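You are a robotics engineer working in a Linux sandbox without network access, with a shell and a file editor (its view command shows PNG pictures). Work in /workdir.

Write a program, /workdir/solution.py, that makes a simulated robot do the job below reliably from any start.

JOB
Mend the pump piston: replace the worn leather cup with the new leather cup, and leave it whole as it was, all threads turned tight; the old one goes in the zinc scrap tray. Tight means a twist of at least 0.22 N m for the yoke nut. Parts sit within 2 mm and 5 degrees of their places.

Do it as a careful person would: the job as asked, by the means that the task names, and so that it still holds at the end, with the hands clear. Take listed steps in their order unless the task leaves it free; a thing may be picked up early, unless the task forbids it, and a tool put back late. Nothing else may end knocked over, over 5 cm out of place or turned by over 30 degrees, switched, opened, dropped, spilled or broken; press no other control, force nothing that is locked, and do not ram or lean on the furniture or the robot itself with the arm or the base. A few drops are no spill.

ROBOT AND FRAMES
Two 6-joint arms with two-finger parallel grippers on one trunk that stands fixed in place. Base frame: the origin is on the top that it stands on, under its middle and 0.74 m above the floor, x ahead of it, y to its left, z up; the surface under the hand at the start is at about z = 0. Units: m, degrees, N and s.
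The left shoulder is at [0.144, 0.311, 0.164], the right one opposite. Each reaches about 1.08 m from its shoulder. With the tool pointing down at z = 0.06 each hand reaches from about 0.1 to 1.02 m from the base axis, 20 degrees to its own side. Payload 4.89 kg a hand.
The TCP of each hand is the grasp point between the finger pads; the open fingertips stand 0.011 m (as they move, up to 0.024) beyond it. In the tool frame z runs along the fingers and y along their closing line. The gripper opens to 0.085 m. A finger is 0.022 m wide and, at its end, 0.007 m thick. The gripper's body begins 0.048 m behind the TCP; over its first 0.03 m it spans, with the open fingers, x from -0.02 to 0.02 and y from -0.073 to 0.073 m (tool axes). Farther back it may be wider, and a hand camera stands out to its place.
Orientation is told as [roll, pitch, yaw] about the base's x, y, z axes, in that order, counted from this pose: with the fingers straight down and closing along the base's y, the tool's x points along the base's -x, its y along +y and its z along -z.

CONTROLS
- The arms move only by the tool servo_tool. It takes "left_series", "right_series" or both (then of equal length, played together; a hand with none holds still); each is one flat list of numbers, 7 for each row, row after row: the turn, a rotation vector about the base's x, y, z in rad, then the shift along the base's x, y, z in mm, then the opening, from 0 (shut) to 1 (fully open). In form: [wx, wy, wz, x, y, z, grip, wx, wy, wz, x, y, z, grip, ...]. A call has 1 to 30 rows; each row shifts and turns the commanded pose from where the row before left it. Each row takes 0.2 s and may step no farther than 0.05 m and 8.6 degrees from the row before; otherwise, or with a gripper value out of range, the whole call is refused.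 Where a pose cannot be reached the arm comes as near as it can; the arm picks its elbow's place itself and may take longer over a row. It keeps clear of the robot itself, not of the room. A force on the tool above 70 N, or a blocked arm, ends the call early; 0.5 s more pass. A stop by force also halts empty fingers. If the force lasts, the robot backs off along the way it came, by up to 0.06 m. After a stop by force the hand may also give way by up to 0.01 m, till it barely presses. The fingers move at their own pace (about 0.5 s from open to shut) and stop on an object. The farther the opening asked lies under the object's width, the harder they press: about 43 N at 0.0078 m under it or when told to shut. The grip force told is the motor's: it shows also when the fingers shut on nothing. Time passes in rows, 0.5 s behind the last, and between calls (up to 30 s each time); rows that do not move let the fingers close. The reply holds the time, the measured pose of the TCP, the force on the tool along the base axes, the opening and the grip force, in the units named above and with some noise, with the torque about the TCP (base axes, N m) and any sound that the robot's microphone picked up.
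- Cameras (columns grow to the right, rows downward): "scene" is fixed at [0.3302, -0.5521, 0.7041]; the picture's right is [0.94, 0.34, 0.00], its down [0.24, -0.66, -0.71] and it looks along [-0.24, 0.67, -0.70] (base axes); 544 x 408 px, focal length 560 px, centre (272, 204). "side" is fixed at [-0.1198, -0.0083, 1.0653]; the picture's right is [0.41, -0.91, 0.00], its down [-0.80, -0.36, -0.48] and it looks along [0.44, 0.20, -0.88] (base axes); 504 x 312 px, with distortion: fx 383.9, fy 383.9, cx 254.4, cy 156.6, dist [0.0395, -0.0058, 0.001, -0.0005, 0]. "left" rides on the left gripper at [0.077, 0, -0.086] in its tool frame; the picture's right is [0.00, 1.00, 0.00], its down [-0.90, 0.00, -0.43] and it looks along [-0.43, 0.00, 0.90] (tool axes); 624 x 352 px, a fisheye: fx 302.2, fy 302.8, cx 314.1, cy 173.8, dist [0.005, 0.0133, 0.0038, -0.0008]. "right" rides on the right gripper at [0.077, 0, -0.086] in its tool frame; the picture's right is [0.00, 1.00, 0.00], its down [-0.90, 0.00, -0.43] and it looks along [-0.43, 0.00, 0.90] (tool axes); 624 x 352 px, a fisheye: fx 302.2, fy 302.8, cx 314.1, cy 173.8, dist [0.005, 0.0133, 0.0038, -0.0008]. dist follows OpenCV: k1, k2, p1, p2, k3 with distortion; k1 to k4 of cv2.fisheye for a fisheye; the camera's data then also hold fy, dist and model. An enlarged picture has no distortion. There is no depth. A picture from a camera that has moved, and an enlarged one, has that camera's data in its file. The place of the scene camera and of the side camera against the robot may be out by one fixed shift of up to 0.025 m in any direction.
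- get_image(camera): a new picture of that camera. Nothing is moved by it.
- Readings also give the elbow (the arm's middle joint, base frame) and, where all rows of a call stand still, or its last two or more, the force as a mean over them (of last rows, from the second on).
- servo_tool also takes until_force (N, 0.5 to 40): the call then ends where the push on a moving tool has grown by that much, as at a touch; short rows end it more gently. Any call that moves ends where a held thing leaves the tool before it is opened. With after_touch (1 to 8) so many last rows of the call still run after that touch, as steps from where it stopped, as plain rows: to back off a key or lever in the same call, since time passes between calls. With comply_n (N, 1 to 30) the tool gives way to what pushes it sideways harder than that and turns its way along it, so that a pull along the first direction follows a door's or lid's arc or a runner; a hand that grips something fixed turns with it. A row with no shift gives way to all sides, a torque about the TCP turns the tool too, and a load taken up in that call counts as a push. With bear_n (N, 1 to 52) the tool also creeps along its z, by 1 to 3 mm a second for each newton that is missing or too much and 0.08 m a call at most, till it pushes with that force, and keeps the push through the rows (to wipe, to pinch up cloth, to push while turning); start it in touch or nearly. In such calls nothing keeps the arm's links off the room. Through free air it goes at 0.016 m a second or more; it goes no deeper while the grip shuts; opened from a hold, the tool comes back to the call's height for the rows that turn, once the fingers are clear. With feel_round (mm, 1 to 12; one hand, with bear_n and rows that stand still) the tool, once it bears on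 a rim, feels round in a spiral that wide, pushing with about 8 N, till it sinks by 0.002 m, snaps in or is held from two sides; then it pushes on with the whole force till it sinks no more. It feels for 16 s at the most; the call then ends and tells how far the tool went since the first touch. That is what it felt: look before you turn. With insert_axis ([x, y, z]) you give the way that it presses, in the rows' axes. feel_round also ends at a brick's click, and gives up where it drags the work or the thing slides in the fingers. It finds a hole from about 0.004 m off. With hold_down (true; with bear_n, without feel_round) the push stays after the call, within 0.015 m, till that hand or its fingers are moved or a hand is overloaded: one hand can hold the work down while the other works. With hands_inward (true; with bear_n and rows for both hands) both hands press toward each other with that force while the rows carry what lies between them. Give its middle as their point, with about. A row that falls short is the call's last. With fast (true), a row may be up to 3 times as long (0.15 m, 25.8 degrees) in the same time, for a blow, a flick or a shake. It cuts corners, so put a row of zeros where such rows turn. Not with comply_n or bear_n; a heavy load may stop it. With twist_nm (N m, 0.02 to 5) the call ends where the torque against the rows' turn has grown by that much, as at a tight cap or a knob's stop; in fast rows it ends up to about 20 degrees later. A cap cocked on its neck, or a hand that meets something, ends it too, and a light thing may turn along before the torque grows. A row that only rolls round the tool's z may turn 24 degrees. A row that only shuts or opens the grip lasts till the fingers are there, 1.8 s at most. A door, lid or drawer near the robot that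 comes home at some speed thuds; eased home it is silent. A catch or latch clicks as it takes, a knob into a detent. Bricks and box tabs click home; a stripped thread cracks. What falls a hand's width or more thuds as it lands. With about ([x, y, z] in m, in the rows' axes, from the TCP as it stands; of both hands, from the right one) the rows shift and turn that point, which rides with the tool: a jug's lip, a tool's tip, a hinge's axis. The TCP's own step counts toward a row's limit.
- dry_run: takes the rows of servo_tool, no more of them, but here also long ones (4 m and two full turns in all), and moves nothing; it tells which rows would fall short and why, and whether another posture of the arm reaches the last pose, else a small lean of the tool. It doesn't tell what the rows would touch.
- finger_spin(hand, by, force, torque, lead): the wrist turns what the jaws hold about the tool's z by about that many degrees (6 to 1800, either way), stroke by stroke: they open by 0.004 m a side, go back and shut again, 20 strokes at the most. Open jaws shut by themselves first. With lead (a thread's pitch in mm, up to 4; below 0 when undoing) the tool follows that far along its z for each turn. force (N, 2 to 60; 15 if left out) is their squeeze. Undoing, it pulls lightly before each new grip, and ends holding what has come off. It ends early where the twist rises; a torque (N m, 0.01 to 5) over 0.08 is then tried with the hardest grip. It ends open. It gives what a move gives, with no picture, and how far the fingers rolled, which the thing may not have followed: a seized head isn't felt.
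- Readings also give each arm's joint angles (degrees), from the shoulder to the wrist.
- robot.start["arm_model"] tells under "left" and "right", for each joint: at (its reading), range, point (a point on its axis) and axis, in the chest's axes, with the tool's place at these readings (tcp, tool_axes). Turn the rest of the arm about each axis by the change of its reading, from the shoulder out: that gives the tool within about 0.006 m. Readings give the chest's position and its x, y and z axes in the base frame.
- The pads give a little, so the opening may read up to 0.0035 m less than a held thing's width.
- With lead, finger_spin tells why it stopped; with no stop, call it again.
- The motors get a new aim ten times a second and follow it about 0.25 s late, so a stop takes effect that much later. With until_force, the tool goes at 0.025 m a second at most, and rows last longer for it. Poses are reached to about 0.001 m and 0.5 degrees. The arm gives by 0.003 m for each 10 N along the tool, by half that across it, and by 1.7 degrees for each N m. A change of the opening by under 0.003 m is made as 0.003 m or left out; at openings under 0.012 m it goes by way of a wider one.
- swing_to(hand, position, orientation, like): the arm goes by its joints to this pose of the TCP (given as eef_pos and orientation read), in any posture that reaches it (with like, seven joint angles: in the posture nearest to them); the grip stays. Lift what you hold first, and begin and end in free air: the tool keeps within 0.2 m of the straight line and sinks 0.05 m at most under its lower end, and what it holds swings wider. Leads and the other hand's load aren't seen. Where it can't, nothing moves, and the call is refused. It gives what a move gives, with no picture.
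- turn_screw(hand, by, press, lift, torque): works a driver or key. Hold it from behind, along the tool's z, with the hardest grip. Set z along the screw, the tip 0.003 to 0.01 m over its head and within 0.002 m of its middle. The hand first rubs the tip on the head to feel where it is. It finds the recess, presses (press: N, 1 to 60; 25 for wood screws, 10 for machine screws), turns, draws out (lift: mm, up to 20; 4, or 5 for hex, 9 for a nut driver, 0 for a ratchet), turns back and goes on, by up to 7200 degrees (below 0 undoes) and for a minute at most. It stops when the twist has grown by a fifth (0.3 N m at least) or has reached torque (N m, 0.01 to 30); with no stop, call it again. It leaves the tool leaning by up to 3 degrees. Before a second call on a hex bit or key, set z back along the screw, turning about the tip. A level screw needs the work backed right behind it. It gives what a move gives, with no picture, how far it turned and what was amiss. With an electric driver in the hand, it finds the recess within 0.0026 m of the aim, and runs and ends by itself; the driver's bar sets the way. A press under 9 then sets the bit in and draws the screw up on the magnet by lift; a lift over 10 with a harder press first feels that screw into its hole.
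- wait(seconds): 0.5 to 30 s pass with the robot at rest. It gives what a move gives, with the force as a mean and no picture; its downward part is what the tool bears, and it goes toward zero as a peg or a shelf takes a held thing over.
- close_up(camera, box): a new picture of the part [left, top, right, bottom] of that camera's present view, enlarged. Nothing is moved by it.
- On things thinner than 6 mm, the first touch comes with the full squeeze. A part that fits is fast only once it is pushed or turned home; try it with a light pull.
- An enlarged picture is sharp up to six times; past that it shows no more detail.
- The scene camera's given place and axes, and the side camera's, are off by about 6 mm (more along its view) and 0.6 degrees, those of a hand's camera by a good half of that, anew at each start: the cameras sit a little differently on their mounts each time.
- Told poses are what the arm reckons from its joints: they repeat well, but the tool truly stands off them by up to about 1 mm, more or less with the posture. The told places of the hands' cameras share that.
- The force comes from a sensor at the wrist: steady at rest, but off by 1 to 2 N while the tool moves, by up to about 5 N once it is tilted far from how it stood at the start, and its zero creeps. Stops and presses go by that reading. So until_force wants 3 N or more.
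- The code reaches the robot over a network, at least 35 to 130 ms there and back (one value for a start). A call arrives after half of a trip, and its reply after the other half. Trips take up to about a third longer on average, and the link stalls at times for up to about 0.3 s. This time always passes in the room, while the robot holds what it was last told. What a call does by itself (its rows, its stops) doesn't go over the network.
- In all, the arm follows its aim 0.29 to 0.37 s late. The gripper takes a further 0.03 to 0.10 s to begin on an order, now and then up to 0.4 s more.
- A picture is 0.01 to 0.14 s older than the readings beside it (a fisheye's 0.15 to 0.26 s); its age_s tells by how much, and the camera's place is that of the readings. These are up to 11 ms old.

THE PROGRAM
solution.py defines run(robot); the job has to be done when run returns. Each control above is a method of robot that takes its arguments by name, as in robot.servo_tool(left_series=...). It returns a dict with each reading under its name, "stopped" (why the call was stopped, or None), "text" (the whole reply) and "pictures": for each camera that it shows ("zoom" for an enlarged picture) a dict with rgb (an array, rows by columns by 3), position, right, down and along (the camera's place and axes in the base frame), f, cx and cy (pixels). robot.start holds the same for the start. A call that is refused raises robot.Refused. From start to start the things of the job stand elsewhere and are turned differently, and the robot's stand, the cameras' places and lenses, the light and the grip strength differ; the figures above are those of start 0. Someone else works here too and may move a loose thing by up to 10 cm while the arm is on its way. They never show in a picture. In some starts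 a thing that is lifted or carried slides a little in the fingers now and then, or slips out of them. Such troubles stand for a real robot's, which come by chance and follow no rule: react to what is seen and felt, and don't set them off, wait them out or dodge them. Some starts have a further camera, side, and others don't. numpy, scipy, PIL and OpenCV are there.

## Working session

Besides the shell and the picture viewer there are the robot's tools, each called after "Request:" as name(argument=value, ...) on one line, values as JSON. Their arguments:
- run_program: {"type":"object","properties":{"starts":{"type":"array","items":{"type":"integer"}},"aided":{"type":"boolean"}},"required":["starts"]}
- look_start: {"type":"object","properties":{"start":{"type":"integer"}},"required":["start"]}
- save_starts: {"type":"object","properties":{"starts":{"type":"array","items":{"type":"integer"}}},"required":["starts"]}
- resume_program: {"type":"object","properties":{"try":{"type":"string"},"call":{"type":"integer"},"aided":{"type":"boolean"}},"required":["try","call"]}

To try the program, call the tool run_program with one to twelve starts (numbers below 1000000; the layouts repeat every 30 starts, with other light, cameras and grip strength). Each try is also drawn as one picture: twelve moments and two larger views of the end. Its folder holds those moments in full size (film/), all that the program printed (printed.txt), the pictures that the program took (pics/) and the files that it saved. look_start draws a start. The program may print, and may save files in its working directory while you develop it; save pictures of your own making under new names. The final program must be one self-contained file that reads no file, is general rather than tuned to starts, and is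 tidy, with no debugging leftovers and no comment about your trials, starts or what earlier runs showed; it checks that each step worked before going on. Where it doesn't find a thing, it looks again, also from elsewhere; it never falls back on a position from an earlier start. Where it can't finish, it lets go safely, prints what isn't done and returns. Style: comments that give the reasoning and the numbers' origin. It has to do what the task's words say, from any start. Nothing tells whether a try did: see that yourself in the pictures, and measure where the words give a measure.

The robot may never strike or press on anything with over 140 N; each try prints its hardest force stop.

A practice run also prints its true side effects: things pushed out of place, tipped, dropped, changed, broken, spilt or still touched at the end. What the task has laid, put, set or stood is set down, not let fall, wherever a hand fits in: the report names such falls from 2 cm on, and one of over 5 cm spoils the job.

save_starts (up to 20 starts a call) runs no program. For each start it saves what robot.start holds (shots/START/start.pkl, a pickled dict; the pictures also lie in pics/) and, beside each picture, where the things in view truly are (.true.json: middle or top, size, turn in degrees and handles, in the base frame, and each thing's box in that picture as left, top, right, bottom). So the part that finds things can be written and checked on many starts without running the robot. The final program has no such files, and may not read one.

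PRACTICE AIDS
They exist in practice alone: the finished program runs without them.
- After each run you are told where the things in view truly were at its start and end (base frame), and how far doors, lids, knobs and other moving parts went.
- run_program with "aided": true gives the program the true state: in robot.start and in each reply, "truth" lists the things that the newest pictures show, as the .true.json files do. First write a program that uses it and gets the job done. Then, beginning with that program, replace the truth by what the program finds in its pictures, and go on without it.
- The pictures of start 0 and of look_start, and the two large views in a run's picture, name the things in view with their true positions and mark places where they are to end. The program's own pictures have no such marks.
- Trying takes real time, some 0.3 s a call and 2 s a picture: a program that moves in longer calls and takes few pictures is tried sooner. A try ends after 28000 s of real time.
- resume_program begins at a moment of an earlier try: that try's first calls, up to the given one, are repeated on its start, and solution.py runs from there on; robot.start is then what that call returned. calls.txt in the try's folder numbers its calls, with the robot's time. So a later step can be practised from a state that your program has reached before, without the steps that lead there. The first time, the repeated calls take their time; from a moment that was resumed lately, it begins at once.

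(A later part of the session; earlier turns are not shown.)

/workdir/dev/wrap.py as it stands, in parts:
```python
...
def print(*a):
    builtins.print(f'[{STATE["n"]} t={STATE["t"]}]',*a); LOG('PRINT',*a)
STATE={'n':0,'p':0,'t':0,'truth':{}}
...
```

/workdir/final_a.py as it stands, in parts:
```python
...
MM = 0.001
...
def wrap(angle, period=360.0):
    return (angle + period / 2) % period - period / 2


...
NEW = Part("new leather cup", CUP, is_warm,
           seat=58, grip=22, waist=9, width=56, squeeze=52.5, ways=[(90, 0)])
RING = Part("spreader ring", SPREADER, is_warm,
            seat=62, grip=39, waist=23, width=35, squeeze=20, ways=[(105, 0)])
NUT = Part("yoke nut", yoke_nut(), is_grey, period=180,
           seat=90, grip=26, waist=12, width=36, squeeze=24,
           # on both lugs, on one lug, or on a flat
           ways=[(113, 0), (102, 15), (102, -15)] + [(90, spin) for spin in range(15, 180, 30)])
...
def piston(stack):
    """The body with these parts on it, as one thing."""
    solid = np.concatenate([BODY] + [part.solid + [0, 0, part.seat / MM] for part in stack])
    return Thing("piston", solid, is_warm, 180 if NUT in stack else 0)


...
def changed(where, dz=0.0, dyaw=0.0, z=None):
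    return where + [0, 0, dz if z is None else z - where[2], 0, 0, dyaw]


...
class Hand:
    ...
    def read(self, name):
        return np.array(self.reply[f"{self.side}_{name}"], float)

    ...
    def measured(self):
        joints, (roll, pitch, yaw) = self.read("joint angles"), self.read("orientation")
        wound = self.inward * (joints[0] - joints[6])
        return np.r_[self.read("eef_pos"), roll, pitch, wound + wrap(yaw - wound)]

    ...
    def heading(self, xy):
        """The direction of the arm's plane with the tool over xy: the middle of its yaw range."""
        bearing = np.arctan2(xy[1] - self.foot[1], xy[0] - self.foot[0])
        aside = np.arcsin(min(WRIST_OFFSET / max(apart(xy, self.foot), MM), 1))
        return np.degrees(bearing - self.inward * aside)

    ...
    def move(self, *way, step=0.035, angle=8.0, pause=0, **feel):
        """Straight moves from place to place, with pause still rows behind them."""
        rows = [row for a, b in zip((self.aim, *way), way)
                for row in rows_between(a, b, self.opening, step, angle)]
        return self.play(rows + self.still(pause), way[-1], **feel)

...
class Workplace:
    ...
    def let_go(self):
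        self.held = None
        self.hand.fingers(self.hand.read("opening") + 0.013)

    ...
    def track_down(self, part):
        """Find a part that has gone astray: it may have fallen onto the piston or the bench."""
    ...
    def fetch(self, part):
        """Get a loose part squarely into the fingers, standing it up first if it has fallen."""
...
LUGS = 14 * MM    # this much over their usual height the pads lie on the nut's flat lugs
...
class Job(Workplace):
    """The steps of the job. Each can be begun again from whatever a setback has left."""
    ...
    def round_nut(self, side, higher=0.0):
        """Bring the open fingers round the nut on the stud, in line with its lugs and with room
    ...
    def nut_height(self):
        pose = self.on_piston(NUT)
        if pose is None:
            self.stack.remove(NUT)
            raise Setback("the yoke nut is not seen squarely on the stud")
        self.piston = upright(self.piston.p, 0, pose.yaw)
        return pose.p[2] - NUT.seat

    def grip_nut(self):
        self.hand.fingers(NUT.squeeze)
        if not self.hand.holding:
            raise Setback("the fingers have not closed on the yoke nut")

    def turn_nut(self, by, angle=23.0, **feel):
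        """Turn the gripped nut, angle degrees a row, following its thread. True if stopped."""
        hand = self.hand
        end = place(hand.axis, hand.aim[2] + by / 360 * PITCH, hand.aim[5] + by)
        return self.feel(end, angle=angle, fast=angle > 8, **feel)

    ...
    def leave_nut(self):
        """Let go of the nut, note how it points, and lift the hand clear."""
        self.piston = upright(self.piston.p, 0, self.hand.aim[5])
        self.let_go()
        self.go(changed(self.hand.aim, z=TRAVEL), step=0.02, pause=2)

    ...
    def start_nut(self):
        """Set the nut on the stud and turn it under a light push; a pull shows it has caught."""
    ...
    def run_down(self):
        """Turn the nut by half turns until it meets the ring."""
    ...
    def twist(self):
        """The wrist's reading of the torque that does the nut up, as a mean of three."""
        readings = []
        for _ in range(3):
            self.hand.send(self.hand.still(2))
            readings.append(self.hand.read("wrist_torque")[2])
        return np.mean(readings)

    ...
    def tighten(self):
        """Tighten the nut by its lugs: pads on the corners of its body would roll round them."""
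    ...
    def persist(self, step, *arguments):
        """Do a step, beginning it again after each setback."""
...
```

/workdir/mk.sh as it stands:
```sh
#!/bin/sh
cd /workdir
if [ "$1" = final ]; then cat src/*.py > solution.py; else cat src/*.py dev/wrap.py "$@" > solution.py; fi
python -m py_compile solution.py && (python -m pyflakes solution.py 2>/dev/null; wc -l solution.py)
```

```bash
cd /workdir && cat > dev/x5.py <<'E'
Job.pull_tight=_pt
def _run(robot):
    j=Job(robot)
    for s in ((j.get_ready,),(j.take_off,NUT),(j.take_off,RING),(j.scrap_worn_cup,),(j.put_on,NEW),(j.put_on,RING),(j.screw_on,)): j.persist(*s)
    h=j.hand
    Y=lambda: round(float(wrap(h.measured[5],180)))
    def steps(z,d,n,lim):
        ts=[0]
        for i in range(n):
            j.turn_nut(d); ts.append((float(h.read('wrist_torque')[2])-z)*-np.sign(d))
            if min(ts[-2:])>lim: break
        return ' '.join(f'{t*100:.0f}' for t in ts[1:])+f' [{Y()}]'
    for c in range(6):
        j.round_nut(1,LUGS); z=j.twist(); out=[f'n{wrap(j.piston.yaw,180):.0f}']
        for k in range(3 if c%2 else 0):
            j.grip_nut(); out.append(steps(z,-1.5,25,0.42)); j.let_go(); j.turn_nut(2)
        j.grip_nut(); out.append('UNDO '+steps(z,1.5,7,9)); j.turn_nut(40,angle=8); j.leave_nut()
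        j.round_nut(-1); j.grip_nut(); j.turn_nut(h.heading(h.axis)+90-h.aim[5]); j.leave_nut()
        print(' | '.join(out))
        j.run_down(); j.tighten()
E
./mk.sh dev/x5.py
```

```text
1695 solution.py
```

Request:
run_program(starts=[37,47,15,25,26,9], aided=true)

```text
start 37: the program ran to its end; ended at 1393 s after 958 calls; force stops 0; side effects: none; picture: runs/057_start37/film.png
truly, at the start (base frame, m): new leather cup middle [0.197, 0.35, 0.009], turned -146.0 degrees; spreader ring middle [0.2, 0.1, 0.076], turned -90.0 degrees; yoke nut middle [0.2, 0.1, 0.11], turned -90.0 degrees; worn leather cup middle [0.2, 0.1, 0.067], turned -90.0 degrees; scrap top [0.2, -0.15, 0.004], turned -90.0 degrees; tool box lid middle [0.519, 0.55, 0.167], turned to -0.0 degrees (shut 0.0, open 105.0); tool box middle [0.52, 0.55, 0.062], turned -92.0 degrees; leaflet middle [0.487, 0.086, 0.133], turned -82.0 degrees; pipe wrench middle [0.33, 0.57, 0.015], turned -84.0 degrees; oil can middle [0.42, -0.26, 0.093], turned -75.0 degrees; zinc scrap tray middle [0.2, -0.15, 0.011], turned -90.0 degrees
truly, at the end (base frame, m): new leather cup middle [0.201, 0.1, 0.067], turned -144.0 degrees; spreader ring middle [0.2, 0.1, 0.076], turned 136.0 degrees; yoke nut middle [0.2, 0.1, 0.11], turned 93.0 degrees; worn leather cup middle [0.2, -0.151, 0.013], turned -91.0 degrees; scrap top [0.2, -0.15, 0.004], turned -90.0 degrees; leaflet middle [0.487, 0.086, 0.133], turned -82.0 degrees; zinc scrap tray middle [0.2, -0.15, 0.011], turned -90.0 degrees
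truly, parts that move: tool box lid turns from 0 (shut) to 105 (open) degrees: -0 at the start, -0 to -0 on the way, -0 at the end
[208 t=330.1] Setback: the yoke nut has left the fingers.
[226 t=359.2] Setback: the yoke nut does not lie as it was last seen.
[249 t=404.8] Setback: the yoke nut has left the fingers.
[312 t=484.4] Setback: the yoke nut has left the fingers.
[342 t=534.9] Setback: the yoke nut has left the fingers.
[508 t=813.0] n-1 | UNDO 62 82 90 97 75 75 68 [8]
[585 t=904.9] n-1 | 55 87 [-2] | 70 76 [-4] | 62 60 [-5] | UNDO 61 83 88 91 67 71 71 [5]
[659 t=1000.2] n7 | UNDO 4 -0 3 5 4 6 8 [18]
[759 t=1136.2] n5 | 70 87 [3] | 71 87 [2] | 32 32 36 54 47 [-4] | UNDO 57 83 81 84 75 69 71 [6]
[821 t=1211.8] n-2 | UNDO 52 17 7 6 9 4 4 [8]
[918 t=1340.6] n7 | 56 84 [5] | 67 78 [4] | 8 8 2 6 72 88 [-3] | UNDO 28 23 7 6 8 8 7 [8]
cpu 164 robot 1392.7

start 47: the program ran to its end; ended at 1140 s after 800 calls; force stops 0; side effects: none; picture: runs/057_start47/film.png
truly, at the start (base frame, m): new leather cup middle [0.276, 0.159, 0.009], turned -96.0 degrees; spreader ring middle [0.2, 0.0, 0.076], turned -90.0 degrees; yoke nut middle [0.2, 0.0, 0.11], turned -90.0 degrees; worn leather cup middle [0.2, 0.0, 0.067], turned -90.0 degrees; scrap top [0.2, -0.25, 0.004], turned -90.0 degrees; tool box lid middle [0.519, 0.45, 0.167], turned to -0.0 degrees (shut 0.0, open 105.0); oil can middle [0.42, -0.36, 0.093], turned -75.0 degrees; leaflet middle [0.517, -0.029, 0.133], turned -91.0 degrees; tool box middle [0.52, 0.45, 0.062], turned -92.0 degrees
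truly, at the end (base frame, m): new leather cup middle [0.2, -0.001, 0.067], turned -131.0 degrees; spreader ring middle [0.2, -0.001, 0.076], turned -91.0 degrees; yoke nut middle [0.2, 0.0, 0.11], turned -89.0 degrees; worn leather cup middle [0.2, -0.249, 0.013], turned -89.0 degrees; scrap top [0.2, -0.25, 0.004], turned -90.0 degrees; zinc scrap tray middle [0.2, -0.25, 0.011], turned -90.0 degrees; leaflet middle [0.517, -0.029, 0.133], turned -91.0 degrees
truly, parts that move: tool box lid turns from 0 (shut) to 105 (open) degrees: -0 at the start, -0 to -0 on the way, -0 at the end
[162 t=278.0] Setback: the hand was stopped on its way.
[349 t=559.0] n2 | UNDO 39 86 117 13 5 5 5 [12]
[442 t=675.0] n2 | 83 96 [0] | 66 114 [-1] | 64 119 [-2] | UNDO 2 49 74 110 5 15 -1 [8]
[508 t=763.8] n1 | UNDO 54 90 109 6 11 11 6 [11]
[593 t=872.6] n1 | 66 101 [0] | 47 115 [-1] | 84 122 [-2] | UNDO 18 49 87 123 39 9 8 [8]
[667 t=971.2] n-0 | UNDO 66 100 123 29 9 5 8 [10]
[752 t=1078.8] n1 | 81 92 [0] | 78 108 [-1] | 54 121 [-2] | UNDO 25 50 85 120 30 11 2 [9]
cpu 82 robot 1139.8

start 15: the program ran to its end; ended at 1203 s after 943 calls; force stops 0; side effects: none; picture: runs/057_start15/film.png
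truly, at the start (base frame, m): new leather cup middle [0.215, -0.103, 0.009], turned 21.0 degrees; spreader ring middle [0.3, -0.05, 0.076], turned -90.0 degrees; yoke nut middle [0.3, -0.05, 0.11], turned -90.0 degrees; worn leather cup middle [0.3, -0.05, 0.067], turned -90.0 degrees; scrap top [0.3, -0.3, 0.004], turned -90.0 degrees; leaflet middle [0.575, -0.033, 0.133], turned -92.0 degrees; oil can middle [0.52, -0.41, 0.093], turned -75.0 degrees; wood varnish tin middle [0.46, -0.62, 0.059], turned -90.0 degrees; tool box lid middle [0.619, 0.4, 0.167], turned to -0.0 degrees (shut 0.0, open 105.0); wooden mallet middle [0.69, -0.5, 0.03], turned -86.0 degrees
truly, at the end (base frame, m): new leather cup middle [0.301, -0.05, 0.067], turned 1.0 degrees; spreader ring middle [0.3, -0.049, 0.076], turned -100.0 degrees; yoke nut middle [0.3, -0.05, 0.11], turned 91.0 degrees; worn leather cup middle [0.3, -0.302, 0.013], turned -81.0 degrees; scrap top [0.3, -0.3, 0.004], turned -90.0 degrees; leaflet middle [0.575, -0.033, 0.133], turned -92.0 degrees; zinc scrap tray middle [0.3, -0.3, 0.011], turned -90.0 degrees
truly, parts that move: tool box lid turns from 0 (shut) to 105 (open) degrees: -0 at the start, -0 to -0 on the way, -0 at the end
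[389 t=574.5] n0 | UNDO 71 97 111 112 103 85 98 [9]
[466 t=663.9] n0 | 66 98 [-1] | 64 113 [-2] | 74 75 [-4] | UNDO 42 79 105 111 115 93 89 [6]
[560 t=770.8] n2 | UNDO 3 -3 -4 4 5 -0 3 [12]
[653 t=876.9] n2 | 74 110 [0] | 82 117 [0] | 77 67 [-2] | UNDO 39 78 105 103 113 101 99 [7]
[774 t=1013.7] n0 | UNDO 68 68 115 107 125 106 93 [9]
[879 t=1131.8] n4 | 69 98 [3] | 64 45 [0] | 64 95 [0] | UNDO 33 81 108 106 118 98 94 [10]
cpu 82 robot 1202.7

start 25: the program ran to its end; ended at 1061 s after 753 calls; force stops 0; side effects: none; picture: runs/057_start25/film.png
truly, at the start (base frame, m): new leather cup middle [0.156, -0.059, 0.009], turned 13.0 degrees; spreader ring middle [0.3, -0.05, 0.076], turned -90.0 degrees; yoke nut middle [0.3, -0.05, 0.11], turned -90.0 degrees; worn leather cup middle [0.3, -0.05, 0.067], turned -90.0 degrees; scrap top [0.3, -0.3, 0.004], turned -90.0 degrees; leaflet middle [0.517, -0.076, 0.133], turned -85.0 degrees; oil can middle [0.52, -0.41, 0.093], turned -75.0 degrees; wood varnish tin middle [0.46, -0.62, 0.059], turned -90.0 degrees; wooden mallet middle [0.69, -0.5, 0.03], turned -86.0 degrees; tool box lid middle [0.619, 0.4, 0.167], turned to -0.0 degrees (shut 0.0, open 105.0)
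truly, at the end (base frame, m): new leather cup middle [0.301, -0.05, 0.067], turned 13.0 degrees; spreader ring middle [0.3, -0.05, 0.076], turned -89.0 degrees; yoke nut middle [0.3, -0.05, 0.11], turned -94.0 degrees; worn leather cup middle [0.3, -0.301, 0.013], turned -80.0 degrees; scrap top [0.3, -0.3, 0.004], turned -90.0 degrees; leaflet middle [0.517, -0.076, 0.133], turned -85.0 degrees; zinc scrap tray middle [0.3, -0.3, 0.011], turned -90.0 degrees
truly, parts that move: tool box lid turns from 0 (shut) to 105 (open) degrees: -0 at the start, -0 to -0 on the way, -0 at the end
[188 t=308.1] Setback: the spreader ring has left the fingers.
[360 t=568.4] n6 | UNDO 5 4 -0 6 1 6 2 [16]
[440 t=663.0] n5 | 71 96 [3] | 33 19 77 95 [-1] | 42 91 96 [-3] | UNDO 11 45 75 38 89 93 95 [6]
[502 t=741.4] n1 | UNDO 35 5 61 9 54 91 93 [10]
[586 t=841.3] n5 | 71 95 [4] | 4 3 -4 4 8 14 18 63 74 [-8] | 66 85 [-9] | UNDO 19 66 96 92 92 80 77 [0]
[644 t=917.2] n-7 | UNDO 46 75 97 99 96 78 72 [2]
[721 t=1021.2] n-7 | 68 93 [-8] | 73 89 [-9] | 93 93 [-10] | UNDO 4 35 62 83 66 95 98 [-1]
cpu 82 robot 1060.5

start 26: the program ran to its end; ended at 1218 s after 795 calls; force stops 0; side effects: none; picture: runs/057_start26/film.png
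truly, at the start (base frame, m): new leather cup middle [0.369, -0.023, 0.009], turned -45.0 degrees; spreader ring middle [0.25, 0.0, 0.076], turned -90.0 degrees; yoke nut middle [0.25, 0.0, 0.11], turned -90.0 degrees; worn leather cup middle [0.25, 0.0, 0.067], turned -90.0 degrees; scrap top [0.25, -0.25, 0.004], turned -90.0 degrees; oil can middle [0.47, -0.36, 0.093], turned -75.0 degrees; leaflet middle [0.553, -0.001, 0.133], turned -91.0 degrees; wooden mallet middle [0.64, -0.45, 0.03], turned -86.0 degrees; wood varnish tin middle [0.41, -0.57, 0.059], turned -90.0 degrees; tool box lid middle [0.569, 0.45, 0.167], turned to -0.0 degrees (shut 0.0, open 105.0)
truly, at the end (base frame, m): new leather cup middle [0.249, 0.001, 0.067], turned -45.0 degrees; spreader ring middle [0.25, 0.0, 0.076], turned -105.0 degrees; yoke nut middle [0.25, 0.0, 0.11], turned 84.0 degrees; worn leather cup middle [0.251, -0.251, 0.013], turned -89.0 degrees; scrap top [0.25, -0.25, 0.004], turned -90.0 degrees; zinc scrap tray middle [0.25, -0.25, 0.011], turned -90.0 degrees; leaflet middle [0.553, -0.001, 0.133], turned -91.0 degrees
truly, parts that move: tool box lid turns from 0 (shut) to 105 (open) degrees: -0 at the start, -0 to -0 on the way, -0 at the end
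[186 t=320.9] Setback: the spreader ring does not lie as it was last seen.
[369 t=626.8] n3 | UNDO 61 89 95 92 83 82 75 [11]
[477 t=777.6] n3 | 11 51 77 [0] | 6 18 29 78 24 96 92 [-9] | 39 91 96 [-11] | UNDO 9 43 59 63 52 102 103 [-2]
[539 t=866.7] n-4 | UNDO 52 83 98 97 98 82 81 [5]
[616 t=971.7] n-3 | 61 89 [-5] | 75 94 [-6] | 96 100 [-7] | UNDO 14 42 79 99 100 100 83 [3]
[682 t=1065.6] n-4 | UNDO 63 89 99 100 82 80 75 [5]
[759 t=1171.3] n-4 | 63 91 [-6] | 78 93 [-7] | 79 98 [-8] | UNDO 25 59 91 100 101 86 76 [2]
cpu 84 robot 1217.9

start 9: the program ran to its end; ended at 1015 s after 736 calls; force stops 0; side effects: none; picture: runs/057_start9/film.png
truly, at the start (base frame, m): new leather cup middle [0.098, 0.107, 0.009], turned -24.0 degrees; spreader ring middle [0.3, 0.05, 0.076], turned -90.0 degrees; yoke nut middle [0.3, 0.05, 0.11], turned -90.0 degrees; worn leather cup middle [0.3, 0.05, 0.067], turned -90.0 degrees; scrap top [0.3, -0.2, 0.004], turned -90.0 degrees; tool box lid middle [0.619, 0.5, 0.167], turned to -0.0 degrees (shut 0.0, open 105.0); oil can middle [0.52, -0.31, 0.093], turned -75.0 degrees; leaflet middle [0.555, 0.038, 0.133], turned -83.0 degrees; tool box middle [0.62, 0.5, 0.062], turned -92.0 degrees; pipe wrench middle [0.43, 0.52, 0.015], turned -84.0 degrees; zinc scrap tray middle [0.3, -0.2, 0.011], turned -90.0 degrees
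truly, at the end (base frame, m): new leather cup middle [0.301, 0.05, 0.067], turned -95.0 degrees; spreader ring middle [0.3, 0.05, 0.076], turned -91.0 degrees; yoke nut middle [0.3, 0.05, 0.11], turned 81.0 degrees; worn leather cup middle [0.3, -0.199, 0.013], turned -88.0 degrees; scrap top [0.3, -0.2, 0.004], turned -90.0 degrees; leaflet middle [0.555, 0.038, 0.133], turned -83.0 degrees; zinc scrap tray middle [0.3, -0.2, 0.011], turned -90.0 degrees
truly, parts that move: tool box lid turns from 0 (shut) to 105 (open) degrees: -0 at the start, -0 to -0 on the way, -0 at the end
[334 t=514.0] n2 | UNDO 5 -2 0 4 -1 2 -4 [12]
[428 t=641.2] n3 | 56 47 [0] | 3 6 27 -2 54 85 [-6] | 9 1 3 7 9 42 58 [-15] | UNDO 64 96 91 101 83 80 77 [-5]
[490 t=719.0] n-14 | UNDO 49 82 46 20 10 7 49 [-5]
[563 t=807.0] n-6 | 61 88 [-8] | 73 95 [-8] | 79 96 [-9] | UNDO 14 43 76 104 100 98 82 [0]
[621 t=880.8] n-7 | UNDO 45 75 27 98 97 100 81 [2]
[700 t=975.5] n-5 | 67 95 [-6] | 10 71 91 [-9] | 10 45 83 [-12] | UNDO 33 63 92 95 93 79 80 [-2]
cpu 78 robot 1015.4
```

```bash
cd /workdir && cat > dev/x6.py <<'E'
Job.pull_tight=_pt
def _run(robot):
    j=Job(robot)
    for s in ((j.get_ready,),(j.take_off,NUT),(j.take_off,RING),(j.scrap_worn_cup,),(j.put_on,NEW),(j.put_on,RING)): j.persist(*s)
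    def on():
        j.track_down(NUT); j.fetch(NUT); j.start_nut(); j.nut_height(); STATE['e']=j.piston.yaw+90; j.run_down()
    j.persist(on); h=j.hand
    Y=lambda: round(float(wrap(h.measured[5]-STATE['e'],180)))
    def steps(z,d,n,lim):
        ts=[0]; y=Y()
        for i in range(n):
            a=changed(h.aim,dyaw=d); h.move(a); h.aim=a; ts.append((float(h.read('wrist_torque')[2])-z)*-np.sign(d))
            if min(ts[-2:])>lim: break
        return f'[{y}] '+' '.join(f'{t*100:.0f}' for t in ts[1:])+f' [{Y()}] F{h.read("force").round().tolist()}'
    j.round_nut(0,LUGS); print('stop',Y()); z=j.twist(); j.grip_nut()
    for dz in (0,6,11,-8,0):
        j.turn_nut(40-Y(),angle=3); j.let_go(); j.grip_nut()
        a=changed(h.aim,dz=dz*MM); h.move(a,step=2*MM); h.aim=a
        print(dz,steps(z,-2,35,0.36))
        print('  back',steps(z,2,20,9))
        a=changed(h.aim,dz=-dz*MM); h.move(a,step=2*MM); h.aim=a
    j.leave_nut()
E
./mk.sh dev/x6.py
```

```text
1697 solution.py
```

Request:
run_program(starts=[15,26,9], aided=true)

```text
start 15: the program crashed; ended at 615 s after 427 calls; force stops 0; side effects: none; picture: runs/058_start15/film.png
truly, at the start (base frame, m): new leather cup middle [0.215, -0.103, 0.009], turned 21.0 degrees; spreader ring middle [0.3, -0.05, 0.076], turned -90.0 degrees; yoke nut middle [0.3, -0.05, 0.11], turned -90.0 degrees; worn leather cup middle [0.3, -0.05, 0.067], turned -90.0 degrees; scrap top [0.3, -0.3, 0.004], turned -90.0 degrees; leaflet middle [0.575, -0.033, 0.133], turned -92.0 degrees; oil can middle [0.52, -0.41, 0.093], turned -75.0 degrees; wood varnish tin middle [0.46, -0.62, 0.059], turned -90.0 degrees; tool box lid middle [0.619, 0.4, 0.167], turned to -0.0 degrees (shut 0.0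, open 105.0); wooden mallet middle [0.69, -0.5, 0.03], turned -86.0 degrees
truly, at the end (base frame, m): new leather cup middle [0.299, -0.05, 0.067], turned 21.0 degrees; spreader ring middle [0.3, -0.05, 0.076], turned -60.0 degrees; yoke nut middle [0.3, -0.05, 0.11], turned 38.0 degrees; worn leather cup middle [0.301, -0.301, 0.013], turned -90.0 degrees; scrap top [0.3, -0.3, 0.004], turned -90.0 degrees; leaflet middle [0.575, -0.033, 0.133], turned -92.0 degrees; zinc scrap tray middle [0.3, -0.3, 0.011], turned -90.0 degrees
truly, parts that move: tool box lid turns from 0 (shut) to 105 (open) degrees: -0 at the start, -0 to -0 on the way, -0 at the end
[272 t=449.4] stop -2
[304 t=481.2] 0 [40] -2 -1 0 -6 -4 -5 -6 -1 4 1 -1 -2 2 -5 -2 0 1 -5 3 -1 6 29 57 56 [-7] F[1.0, -1.0, -0.0]
[324 t=499.3]   back [-7] 40 80 121 118 103 92 94 88 81 79 71 71 11 61 56 50 45 34 31 29 [31] F[0.0, 1.0, 0.0]
[331 t=507.8] 6 [41] 104 98 [39] F[-1.0, -2.0, -13.0]
[351 t=527.3]   back [39] -8 -12 -12 -16 -19 -20 -23 -58 -40 -27 -28 -34 -35 2 1 1 -1 1 -2 -0 [77] F[-0.0, 0.0, 0.0]
[358 t=539.8] 11 [44] 97 97 [41] F[14.0, 22.0, -26.0]
[378 t=560.9]   back [41] -42 -38 -43 -34 -31 -36 -27 -32 -27 -28 -7 1 -0 2 -0 -2 -2 -1 1 -0 [79] F[-0.0, 0.0, 0.0]
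[403 t=592.4] -8 [43] 9 3 6 7 6 9 6 10 3 9 12 -2 1 1 1 -2 1 32 123 97 [5] F[-2.0, 2.0, 2.0]
[423 t=610.5]   back [5] -39 -14 -0 -1 -0 1 2 1 2 3 2 3 2 1 -1 -1 -0 -0 -1 2 [44] F[0.0, 0.0, 0.0]
cpu 72 robot 615.3
Traceback (most recent call last):
  File "solution.py", line 1654, in run
    try: _run(Spy(robot))
         ~~~~^^^^^^^^^^^^
  File "solution.py", line 1692, in _run
    j.turn_nut(40-Y(),angle=3); j.let_go(); j.grip_nut()
                                            ~~~~~~~~~~^^
  File "solution.py", line 1302, in grip_nut
    raise Setback("the fingers have not closed on the yoke nut")
<run_path>.Setback: the fingers have not closed on the yoke nut

start 26: the program crashed; ended at 666 s after 404 calls; force stops 0; side effects: pp yoke is still touched; picture: runs/058_start26/film.png
truly, at the start (base frame, m): new leather cup middle [0.369, -0.023, 0.009], turned -45.0 degrees; spreader ring middle [0.25, 0.0, 0.076], turned -90.0 degrees; yoke nut middle [0.25, 0.0, 0.11], turned -90.0 degrees; worn leather cup middle [0.25, 0.0, 0.067], turned -90.0 degrees; scrap top [0.25, -0.25, 0.004], turned -90.0 degrees; oil can middle [0.47, -0.36, 0.093], turned -75.0 degrees; leaflet middle [0.553, -0.001, 0.133], turned -91.0 degrees; wooden mallet middle [0.64, -0.45, 0.03], turned -86.0 degrees; wood varnish tin middle [0.41, -0.57, 0.059], turned -90.0 degrees; tool box lid middle [0.569, 0.45, 0.167], turned to -0.0 degrees (shut 0.0, open 105.0)
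truly, at the end (base frame, m): new leather cup middle [0.249, 0.0, 0.067], turned -41.0 degrees; spreader ring middle [0.25, 0.0, 0.076], turned -89.0 degrees; yoke nut middle [0.25, 0.0, 0.11], turned 95.0 degrees; worn leather cup middle [0.249, -0.249, 0.013], turned -89.0 degrees; scrap top [0.25, -0.25, 0.004], turned -90.0 degrees; zinc scrap tray middle [0.25, -0.25, 0.011], turned -90.0 degrees; leaflet middle [0.553, -0.001, 0.133], turned -91.0 degrees
truly, parts that move: tool box lid turns from 0 (shut) to 105 (open) degrees: -0 at the start, -0 to -0 on the way, -0 at the end
[126 t=249.9] Setback: the spreader ring has left the fingers.
[277 t=510.4] stop 14
[308 t=545.8] 0 [40] 3 3 1 3 -5 -4 -6 1 -5 -1 1 -2 2 1 0 -1 1 -4 2 -4 21 49 73 [-5] F[0.0, -1.0, 1.0]
[328 t=567.6]   back [-5] 17 68 90 101 85 77 74 71 68 44 60 53 51 46 37 33 28 24 18 12 [34] F[-0.0, -0.0, -0.0]
[335 t=577.3] 6 [40] 78 75 [37] F[1.0, 0.0, -14.0]
[355 t=601.6]   back [37] -16 -22 -21 -26 -25 -30 -43 -38 -85 -48 -33 -47 -46 -14 -1 2 2 -1 1 2 [76] F[-1.0, -0.0, 0.0]
[380 t=638.2] 11 [44] 10 16 12 1 22 22 5 7 10 12 14 15 22 21 21 22 27 30 43 47 [6] F[23.0, 1.0, -2.0]
[400 t=659.2]   back [6] -41 -27 -26 -19 -22 -18 -17 -13 -12 -13 -9 -7 -4 -2 3 3 5 3 2 4 [45] F[-2.0, 2.0, 0.0]
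cpu 73 robot 665.8
Traceback (most recent call last):
  File "solution.py", line 1654, in run
    try: _run(Spy(robot))
         ~~~~^^^^^^^^^^^^
  File "solution.py", line 1692, in _run
    j.turn_nut(40-Y(),angle=3); j.let_go(); j.grip_nut()
                                            ~~~~~~~~~~^^
  File "solution.py", line 1302, in grip_nut
    raise Setback("the fingers have not closed on the yoke nut")
<run_path>.Setback: the fingers have not closed on the yoke nut

start 9: the program crashed; ended at 605 s after 419 calls; force stops 0; side effects: none; picture: runs/058_start9/film.png
truly, at the start (base frame, m): new leather cup middle [0.098, 0.107, 0.009], turned -24.0 degrees; spreader ring middle [0.3, 0.05, 0.076], turned -90.0 degrees; yoke nut middle [0.3, 0.05, 0.11], turned -90.0 degrees; worn leather cup middle [0.3, 0.05, 0.067], turned -90.0 degrees; scrap top [0.3, -0.2, 0.004], turned -90.0 degrees; tool box lid middle [0.619, 0.5, 0.167], turned to -0.0 degrees (shut 0.0, open 105.0); oil can middle [0.52, -0.31, 0.093], turned -75.0 degrees; leaflet middle [0.555, 0.038, 0.133], turned -83.0 degrees; tool box middle [0.62, 0.5, 0.062], turned -92.0 degrees; pipe wrench middle [0.43, 0.52, 0.015], turned -84.0 degrees; zinc scrap tray middle [0.3, -0.2, 0.011], turned -90.0 degrees
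truly, at the end (base frame, m): new leather cup middle [0.301, 0.05, 0.067], turned -94.0 degrees; spreader ring middle [0.3, 0.05, 0.076], turned -90.0 degrees; yoke nut middle [0.3, 0.05, 0.11], turned 55.0 degrees; worn leather cup middle [0.3, -0.198, 0.013], turned -88.0 degrees; scrap top [0.3, -0.2, 0.004], turned -90.0 degrees; leaflet middle [0.555, 0.038, 0.133], turned -83.0 degrees; zinc scrap tray middle [0.3, -0.2, 0.011], turned -90.0 degrees
truly, parts that move: tool box lid turns from 0 (shut) to 105 (open) degrees: -0 at the start, -0 to -0 on the way, -0 at the end
[275 t=455.1] stop 12
[306 t=484.8] 0 [40] 3 5 5 4 -2 4 1 -0 4 4 -2 -3 4 1 4 5 4 5 -3 -1 19 44 75 [-4] F[-0.0, -1.0, 0.0]
[326 t=502.0]   back [-4] 15 64 92 96 83 69 72 68 64 60 46 48 44 35 36 31 20 19 15 9 [34] F[0.0, 0.0, 1.0]
[333 t=509.7] 6 [41] 74 71 [38] F[2.0, 2.0, -14.0]
[353 t=529.4]   back [38] -13 -16 -26 -29 -29 -31 -32 -33 -34 -58 -42 -35 -38 -59 -1 -1 1 -1 -1 2 [76] F[-0.0, -1.0, 0.0]
[360 t=540.4] 11 [41] 91 99 [38] F[13.0, 16.0, -18.0]
[380 t=561.4]   back [38] -57 -49 -46 -42 -39 -37 -34 -36 -35 -37 -6 -1 -1 -3 -1 -1 0 -1 -2 -1 [77] F[0.0, 0.0, 0.0]
[395 t=581.8] -8 [40] 2 -0 3 1 2 1 4 1 59 96 [21] F[0.0, -0.0, 1.0]
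[415 t=599.6]   back [21] -43 -81 -38 0 -1 -2 0 -1 -2 -1 -2 -1 -3 -1 -1 -1 -2 -4 0 -2 [59] F[-0.0, -1.0, 1.0]
cpu 72 robot 605.4
Traceback (most recent call last):
  File "solution.py", line 1654, in run
    try: _run(Spy(robot))
         ~~~~^^^^^^^^^^^^
  File "solution.py", line 1692, in _run
    j.turn_nut(40-Y(),angle=3); j.let_go(); j.grip_nut()
                                            ~~~~~~~~~~^^
  File "solution.py", line 1302, in grip_nut
    raise Setback("the fingers have not closed on the yoke nut")
<run_path>.Setback: the fingers have not closed on the yoke nut
```

```bash
cd /workdir && ./mk.sh final && cmp solution.py final_a.py && echo same && wc -l solution.py && ls runs | tail -5
```

```text
1598 solution.py
same
1598 solution.py
057_start47
057_start9
058_start15
058_start26
058_start9
```

```bash
cd /workdir && cat src/a_head.py src/e_hand.py
```

```text
"""Replace the worn leather cup of a pump piston that stands in a vice.

From the bottom up the piston is: brass body with boss and stud, leather cup (mouth up),
spreader ring (flange down), yoke nut. The program unscrews the nut, sets nut and ring on the
bench, lays the worn cup in the tray, fits the new cup, and puts ring and nut back.

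Everything is found with the hand cameras, by fitting the edges of 3-D models to the pictures.
Lengths are in metres and angles in degrees unless a comment says otherwise.
"""
from collections import deque, namedtuple
from itertools import islice, product

import cv2
import numpy as np
from scipy import ndimage
from scipy.spatial import cKDTree
from scipy.spatial.transform import Rotation

MM = 0.001
UP = np.array([0.0, 0.0, 1.0])


class GiveUp(Exception):
    """A step could not be done, even after trying again."""


class Setback(Exception):
    """A step went wrong in a way that is worth another try."""


class OutOfReach(Setback):
    """A thing can't be seen or reached. That seldom changes, so it is worth fewer tries."""


def turn(roll=0.0, pitch=0.0, yaw=0.0):
    return Rotation.from_euler("xyz", [roll, pitch, yaw], degrees=True).as_matrix()


def unit(v):
    return v / np.maximum(np.linalg.norm(v, axis=-1, keepdims=True), 1e-12)


def wrap(angle, period=360.0):
    return (angle + period / 2) % period - period / 2


def apart(a, b):
    """Distance between two points as seen from above."""
    return float(np.hypot(a[0] - b[0], a[1] - b[1]))


class Pose(namedtuple("Pose", "p axes")):
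    """A frame: its origin and its three axes as columns. a @ b is b given in the frame a."""

    def __matmul__(self, other):
        return Pose(self.p + self.axes @ other.p, self.axes @ other.axes)

    def inverse(self):
        return Pose(-self.axes.T @ self.p, self.axes.T)

    def apply(self, points):
        return points @ self.axes.T + self.p

    def nudged(self, step):
        """Shifted by step[:3] and turned about its origin by the rotation vector step[3:] (rad)."""
        return Pose(self.p + step[:3], Rotation.from_rotvec(step[3:]).as_matrix() @ self.axes)

    @property
    def tilt(self):
        return float(np.degrees(np.arccos(np.clip(self.axes[2, 2], -1, 1))))

    @property
    def yaw(self):
        return float(np.degrees(np.arctan2(-self.axes[0, 1], self.axes[1, 1])))


ORIGIN = Pose(np.zeros(3), np.eye(3))


def upright(xy, z=0.0, yaw=0.0):
    return Pose(np.array([xy[0], xy[1], z], float), turn(yaw=yaw))


# ---------------------------------------------------------------------------------------------
# The hands
# ---------------------------------------------------------------------------------------------

WIDE_OPEN = 0.085
WRIST_OFFSET = 0.127  # the tool stands this far inward of the arm's plane (from arm_model)
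WRIST_RANGE = 160     # of the last joint's 175 degrees either way
HIGH = 0.38           # a TCP height like those at the start, over everything on the bench
TRAVEL = 0.165        # a TCP height at which fingers and load pass over the piston
TIP = 0.021           # how far the half-open fingertips stand beyond the TCP
PARKED = 130          # the idle arm's heading: its bulky shoulder then points away from the bench


def place(xy, z, yaw=0.0, pitch=0.0):
    """A place of the tool: x, y, z, roll, pitch, yaw. Yaw counts on past 180, as the wrist does."""
    return np.array([xy[0], xy[1], z, 0.0, pitch, yaw])


def changed(where, dz=0.0, dyaw=0.0, z=None):
    return where + [0, 0, dz if z is None else z - where[2], 0, 0, dyaw]


def alike(a, b, angle):
    """Whether two places lie over much the same spot and differ by less than this angle."""
    return apart(a, b) < 0.05 and np.abs(a - b)[3:].max() < angle


def frame(where):
    """The hand's frame at a place: at the TCP, y along the closing line, z toward the wrist."""
    return Pose(where[:3], turn(*where[3:]))


def rows_between(start, end, opening, step, angle):
    """Rows of servo_tool from one place to another, none longer than step and angle."""
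    change = end - start
    length, swing = np.linalg.norm(change[:3]), np.abs(change[3:]).sum()
    count = int(np.ceil(max(length / step, swing / angle, 1)))
    turns = Rotation.from_euler("xyz", np.linspace(start, end, count + 1)[:, 3:], degrees=True)
    return [[*spin, *(change[:3] / count / MM), min(opening / WIDE_OPEN, 1.0)]
            for spin in (turns[1:] * turns[:-1].inv()).as_rotvec()]


def flat(rows):
    return [float(value) for row in rows for value in row]


class Hand:
    """One arm with its gripper and camera."""

    def __init__(self, robot, side):
        self.robot, self.side, self.reply = robot, side, robot.start
        self.inward = 1 if side == "right" else -1
        first_joint = robot.start["arm_model"][side]["point"][0]
        self.foot = np.add(first_joint, robot.start["chest position"])
        self.aim = self.measured
        self.opening = self.read("opening")
        self.lens = View(robot.start["pictures"][side], ORIGIN)
        self.lens_in_hand = self.pose.inverse() @ self.lens.told
        self.mount = ORIGIN
        self.axis = None  # the piston's axis as this arm reckons it; known once it is calibrated

    def read(self, name):
        return np.array(self.reply[f"{self.side}_{name}"], float)

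    @property
    def measured(self):
        joints, (roll, pitch, yaw) = self.read("joint angles"), self.read("orientation")
        wound = self.inward * (joints[0] - joints[6])
        return np.r_[self.read("eef_pos"), roll, pitch, wound + wrap(yaw - wound)]

    @property
    def pose(self):
        return frame(self.measured)

    @property
    def holding(self):
        """Whether the fingers press on something: they are never asked to shut fully."""
        return self.read("finger_force") > 1

    def heading(self, xy):
        """The direction of the arm's plane with the tool over xy: the middle of its yaw range."""
        bearing = np.arctan2(xy[1] - self.foot[1], xy[0] - self.foot[0])
        aside = np.arcsin(min(WRIST_OFFSET / max(apart(xy, self.foot), MM), 1))
        return np.degrees(bearing - self.inward * aside)

    def place_of(self, pose, near=None):
        """The place that gives the hand this frame, with the yaw nearest to near or mid-range."""
        roll, pitch, yaw = Rotation.from_matrix(pose.axes).as_euler("xyz", degrees=True)
        near = self.heading(pose.p) if near is None else near
        return np.r_[pose.p, roll, pitch, near + wrap(yaw - near)]

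    def way_round(self, heading):
        """Up, and round the arm's foot to a heading toward the other arm's side. The arm is drawn
        up nearly straight, so that it needs no room over the bench or beside it."""
        return [changed(self.aim, z=max(HIGH, self.aim[2]))] + [
            place(self.foot + turn(yaw=yaw) @ [0.2, self.inward * WRIST_OFFSET, 0], 0.68, yaw)
            for yaw in np.linspace(self.heading(self.aim), self.inward * heading, 7)]

    def way_to(self, end, start=None):
        """Up, across and down to a place. A hand that leans far is carried across upright."""
        start = self.aim if start is None else start
        if apart(start, end) < 0.02 and np.abs(start - end)[3:].max() < 20:
            return [end]
        # Beyond the job's own things, which lie close round the piston, tall things may stand.
        far = self.axis is not None and max(apart(start, self.axis), apart(end, self.axis)) > 0.3
        height = max(end[2], HIGH if far else TRAVEL)
        over = (changed(start, z=max(start[2], height)),
                changed(end, z=max(min(start[2], HIGH), height)))
        level = [place(p, p[2], p[5]) for p in over if frame(p).tilt > 22]
        return [over[0], *level, over[1], end]

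    def crowding(self, pose, opening, room):
        """How tight the room is for the hand at this pose: 0 if it has 25 mm to spare all round,
        some 1 where it nearly touches a thing, and infinite where it must not go."""
        half = opening / 2 / MM
        # Balls (x, y, z, radius in mm) round fingertips, knuckles, gripper, camera and wrist.
        balls = np.array(
            [(x, side * (half + 4), z, 4) for x in (-7, 7) for side in (-1, 1) for z in (-13, -3)]
            + [(0, side * (half + 13), z, 14) for side in (-1, 1) for z in (14, 34)]
            + [(0, y, 68, 22) for y in (-52, -26, 0, 26, 52)]
            + [(-77, 0, 86, 25), (0, 0, 120, 42), (0, 0, 175, 45), (0, 0, 242, 62)]) * MM
        centres = pose.apply(balls[:, :3])
        # By arm_model the next joint lies 0.1 m from the wrist, square to the tool and along the
        # arm's plane, and the forearm ends beside that.
        normal = turn(yaw=self.heading(centres[-1]))[:, 1]
        joint = centres[-1] + 0.1 * unit(np.cross(pose.axes[:, 2], normal))
        centres = np.vstack([centres, joint, joint - self.inward * WRIST_OFFSET * normal])
        radii = np.r_[balls[:, 3], 0.062, 0.062]
        spare, bulky = room.at(centres) - radii, radii > 0.024
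        too_low = (centres[:, 2] - radii)[bulky].min() < 0.01
        if too_low or (pose.tilt > 15 and spare[bulky].min() < 0):
            return np.inf
        # Other things may stick out over their outline, like a spout: keep the wide parts away.
        overhang = np.maximum(1 - room.beside(centres[12:18]) / 0.12, 0) ** 2 @ [1, 0, 0, 0, 1, 2]
        nearness = (np.maximum(1 - spare / 0.025, 0) ** 2).sum()
        return (nearness + overhang) / 4 + max(-spare.min(), 0) / MM

    def reaches(self, end):
        """Whether the arm could go to this place without meeting the robot itself."""
        way = [self.aim] + self.way_to(end)
        for step in (0.03, 0.05, 0.08, 0.15):  # as finely as the 30 rows of a call allow
            rows = [row for a, b in zip(way, way[1:])
                    for row in rows_between(a, b, self.opening, step, 500 * step)]
            if len(rows) <= 30:
                break
        try:
            reply = self.robot.dry_run(**{f"{self.side}_series": flat(rows)})
        except self.robot.Refused:
            return False
        return "fall short" not in reply["text"]

    def still(self, count=1):
        return rows_between(self.aim, self.aim, self.opening, 1, 1) * count

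    def send(self, rows, **feel):
        self.reply = self.robot.servo_tool(**{f"{self.side}_series": flat(rows)}, **feel)

    def play(self, rows, end, **feel):
        """Run rows that lead to the place end. Returns why they were stopped, or None."""
        for first in range(0, len(rows), 30):
            self.send(rows[first:first + 30], **feel)
            stop = self.reply["stopped"] or ("out of reach" in self.reply["text"] and "fell short")
            if stop:
                break
        error = self.measured - end
        if stop or "bear_n" in feel or "comply_n" in feel:
            self.aim = self.measured
        elif np.linalg.norm(error[:3]) > 8 * MM or np.abs(error[3:]).max() > 5:
            self.aim, stop = self.measured, "the arm fell short"
        else:
            # Rows count from the commanded pose, about which the readings scatter by 0.5 mm.
            # They tell nothing of it while a force bends the arm aside.
            self.aim = end + 0.25 * error * (np.abs(self.read("force")).max() < 2.5)
        return stop

    def move(self, *way, step=0.035, angle=8.0, pause=0, **feel):
        """Straight moves from place to place, with pause still rows behind them."""
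        rows = [row for a, b in zip((self.aim, *way), way)
                for row in rows_between(a, b, self.opening, step, angle)]
        return self.play(rows + self.still(pause), way[-1], **feel)

    def fingers(self, opening):
        self.opening = opening
        self.send(self.still())

    def picture(self, point=None, radius=None):
        """The whole view, or an enlarged picture of a ball round a point."""
        if point is None:
            picture = self.robot.get_image(camera=self.side)["pictures"][self.side]
        else:
            self.lens.told, self.lens.mount = self.pose @ self.lens_in_hand, self.mount
            half = np.clip(radius * self.lens.scale(point), 40, self.lens.size.min() / 2)
            middle = np.clip(self.lens.project(point), half, self.lens.size - half)
            box = [int(round(value)) for value in (*(middle - half), *(middle + half))]
            picture = self.robot.close_up(camera=self.side, box=box)["pictures"]["zoom"]
        view = View(picture, self.mount)
        # The camera's told place strays from the told TCP by 1 mm; moves go by the TCP's.
        view.told = self.pose @ self.lens_in_hand
        return view
```

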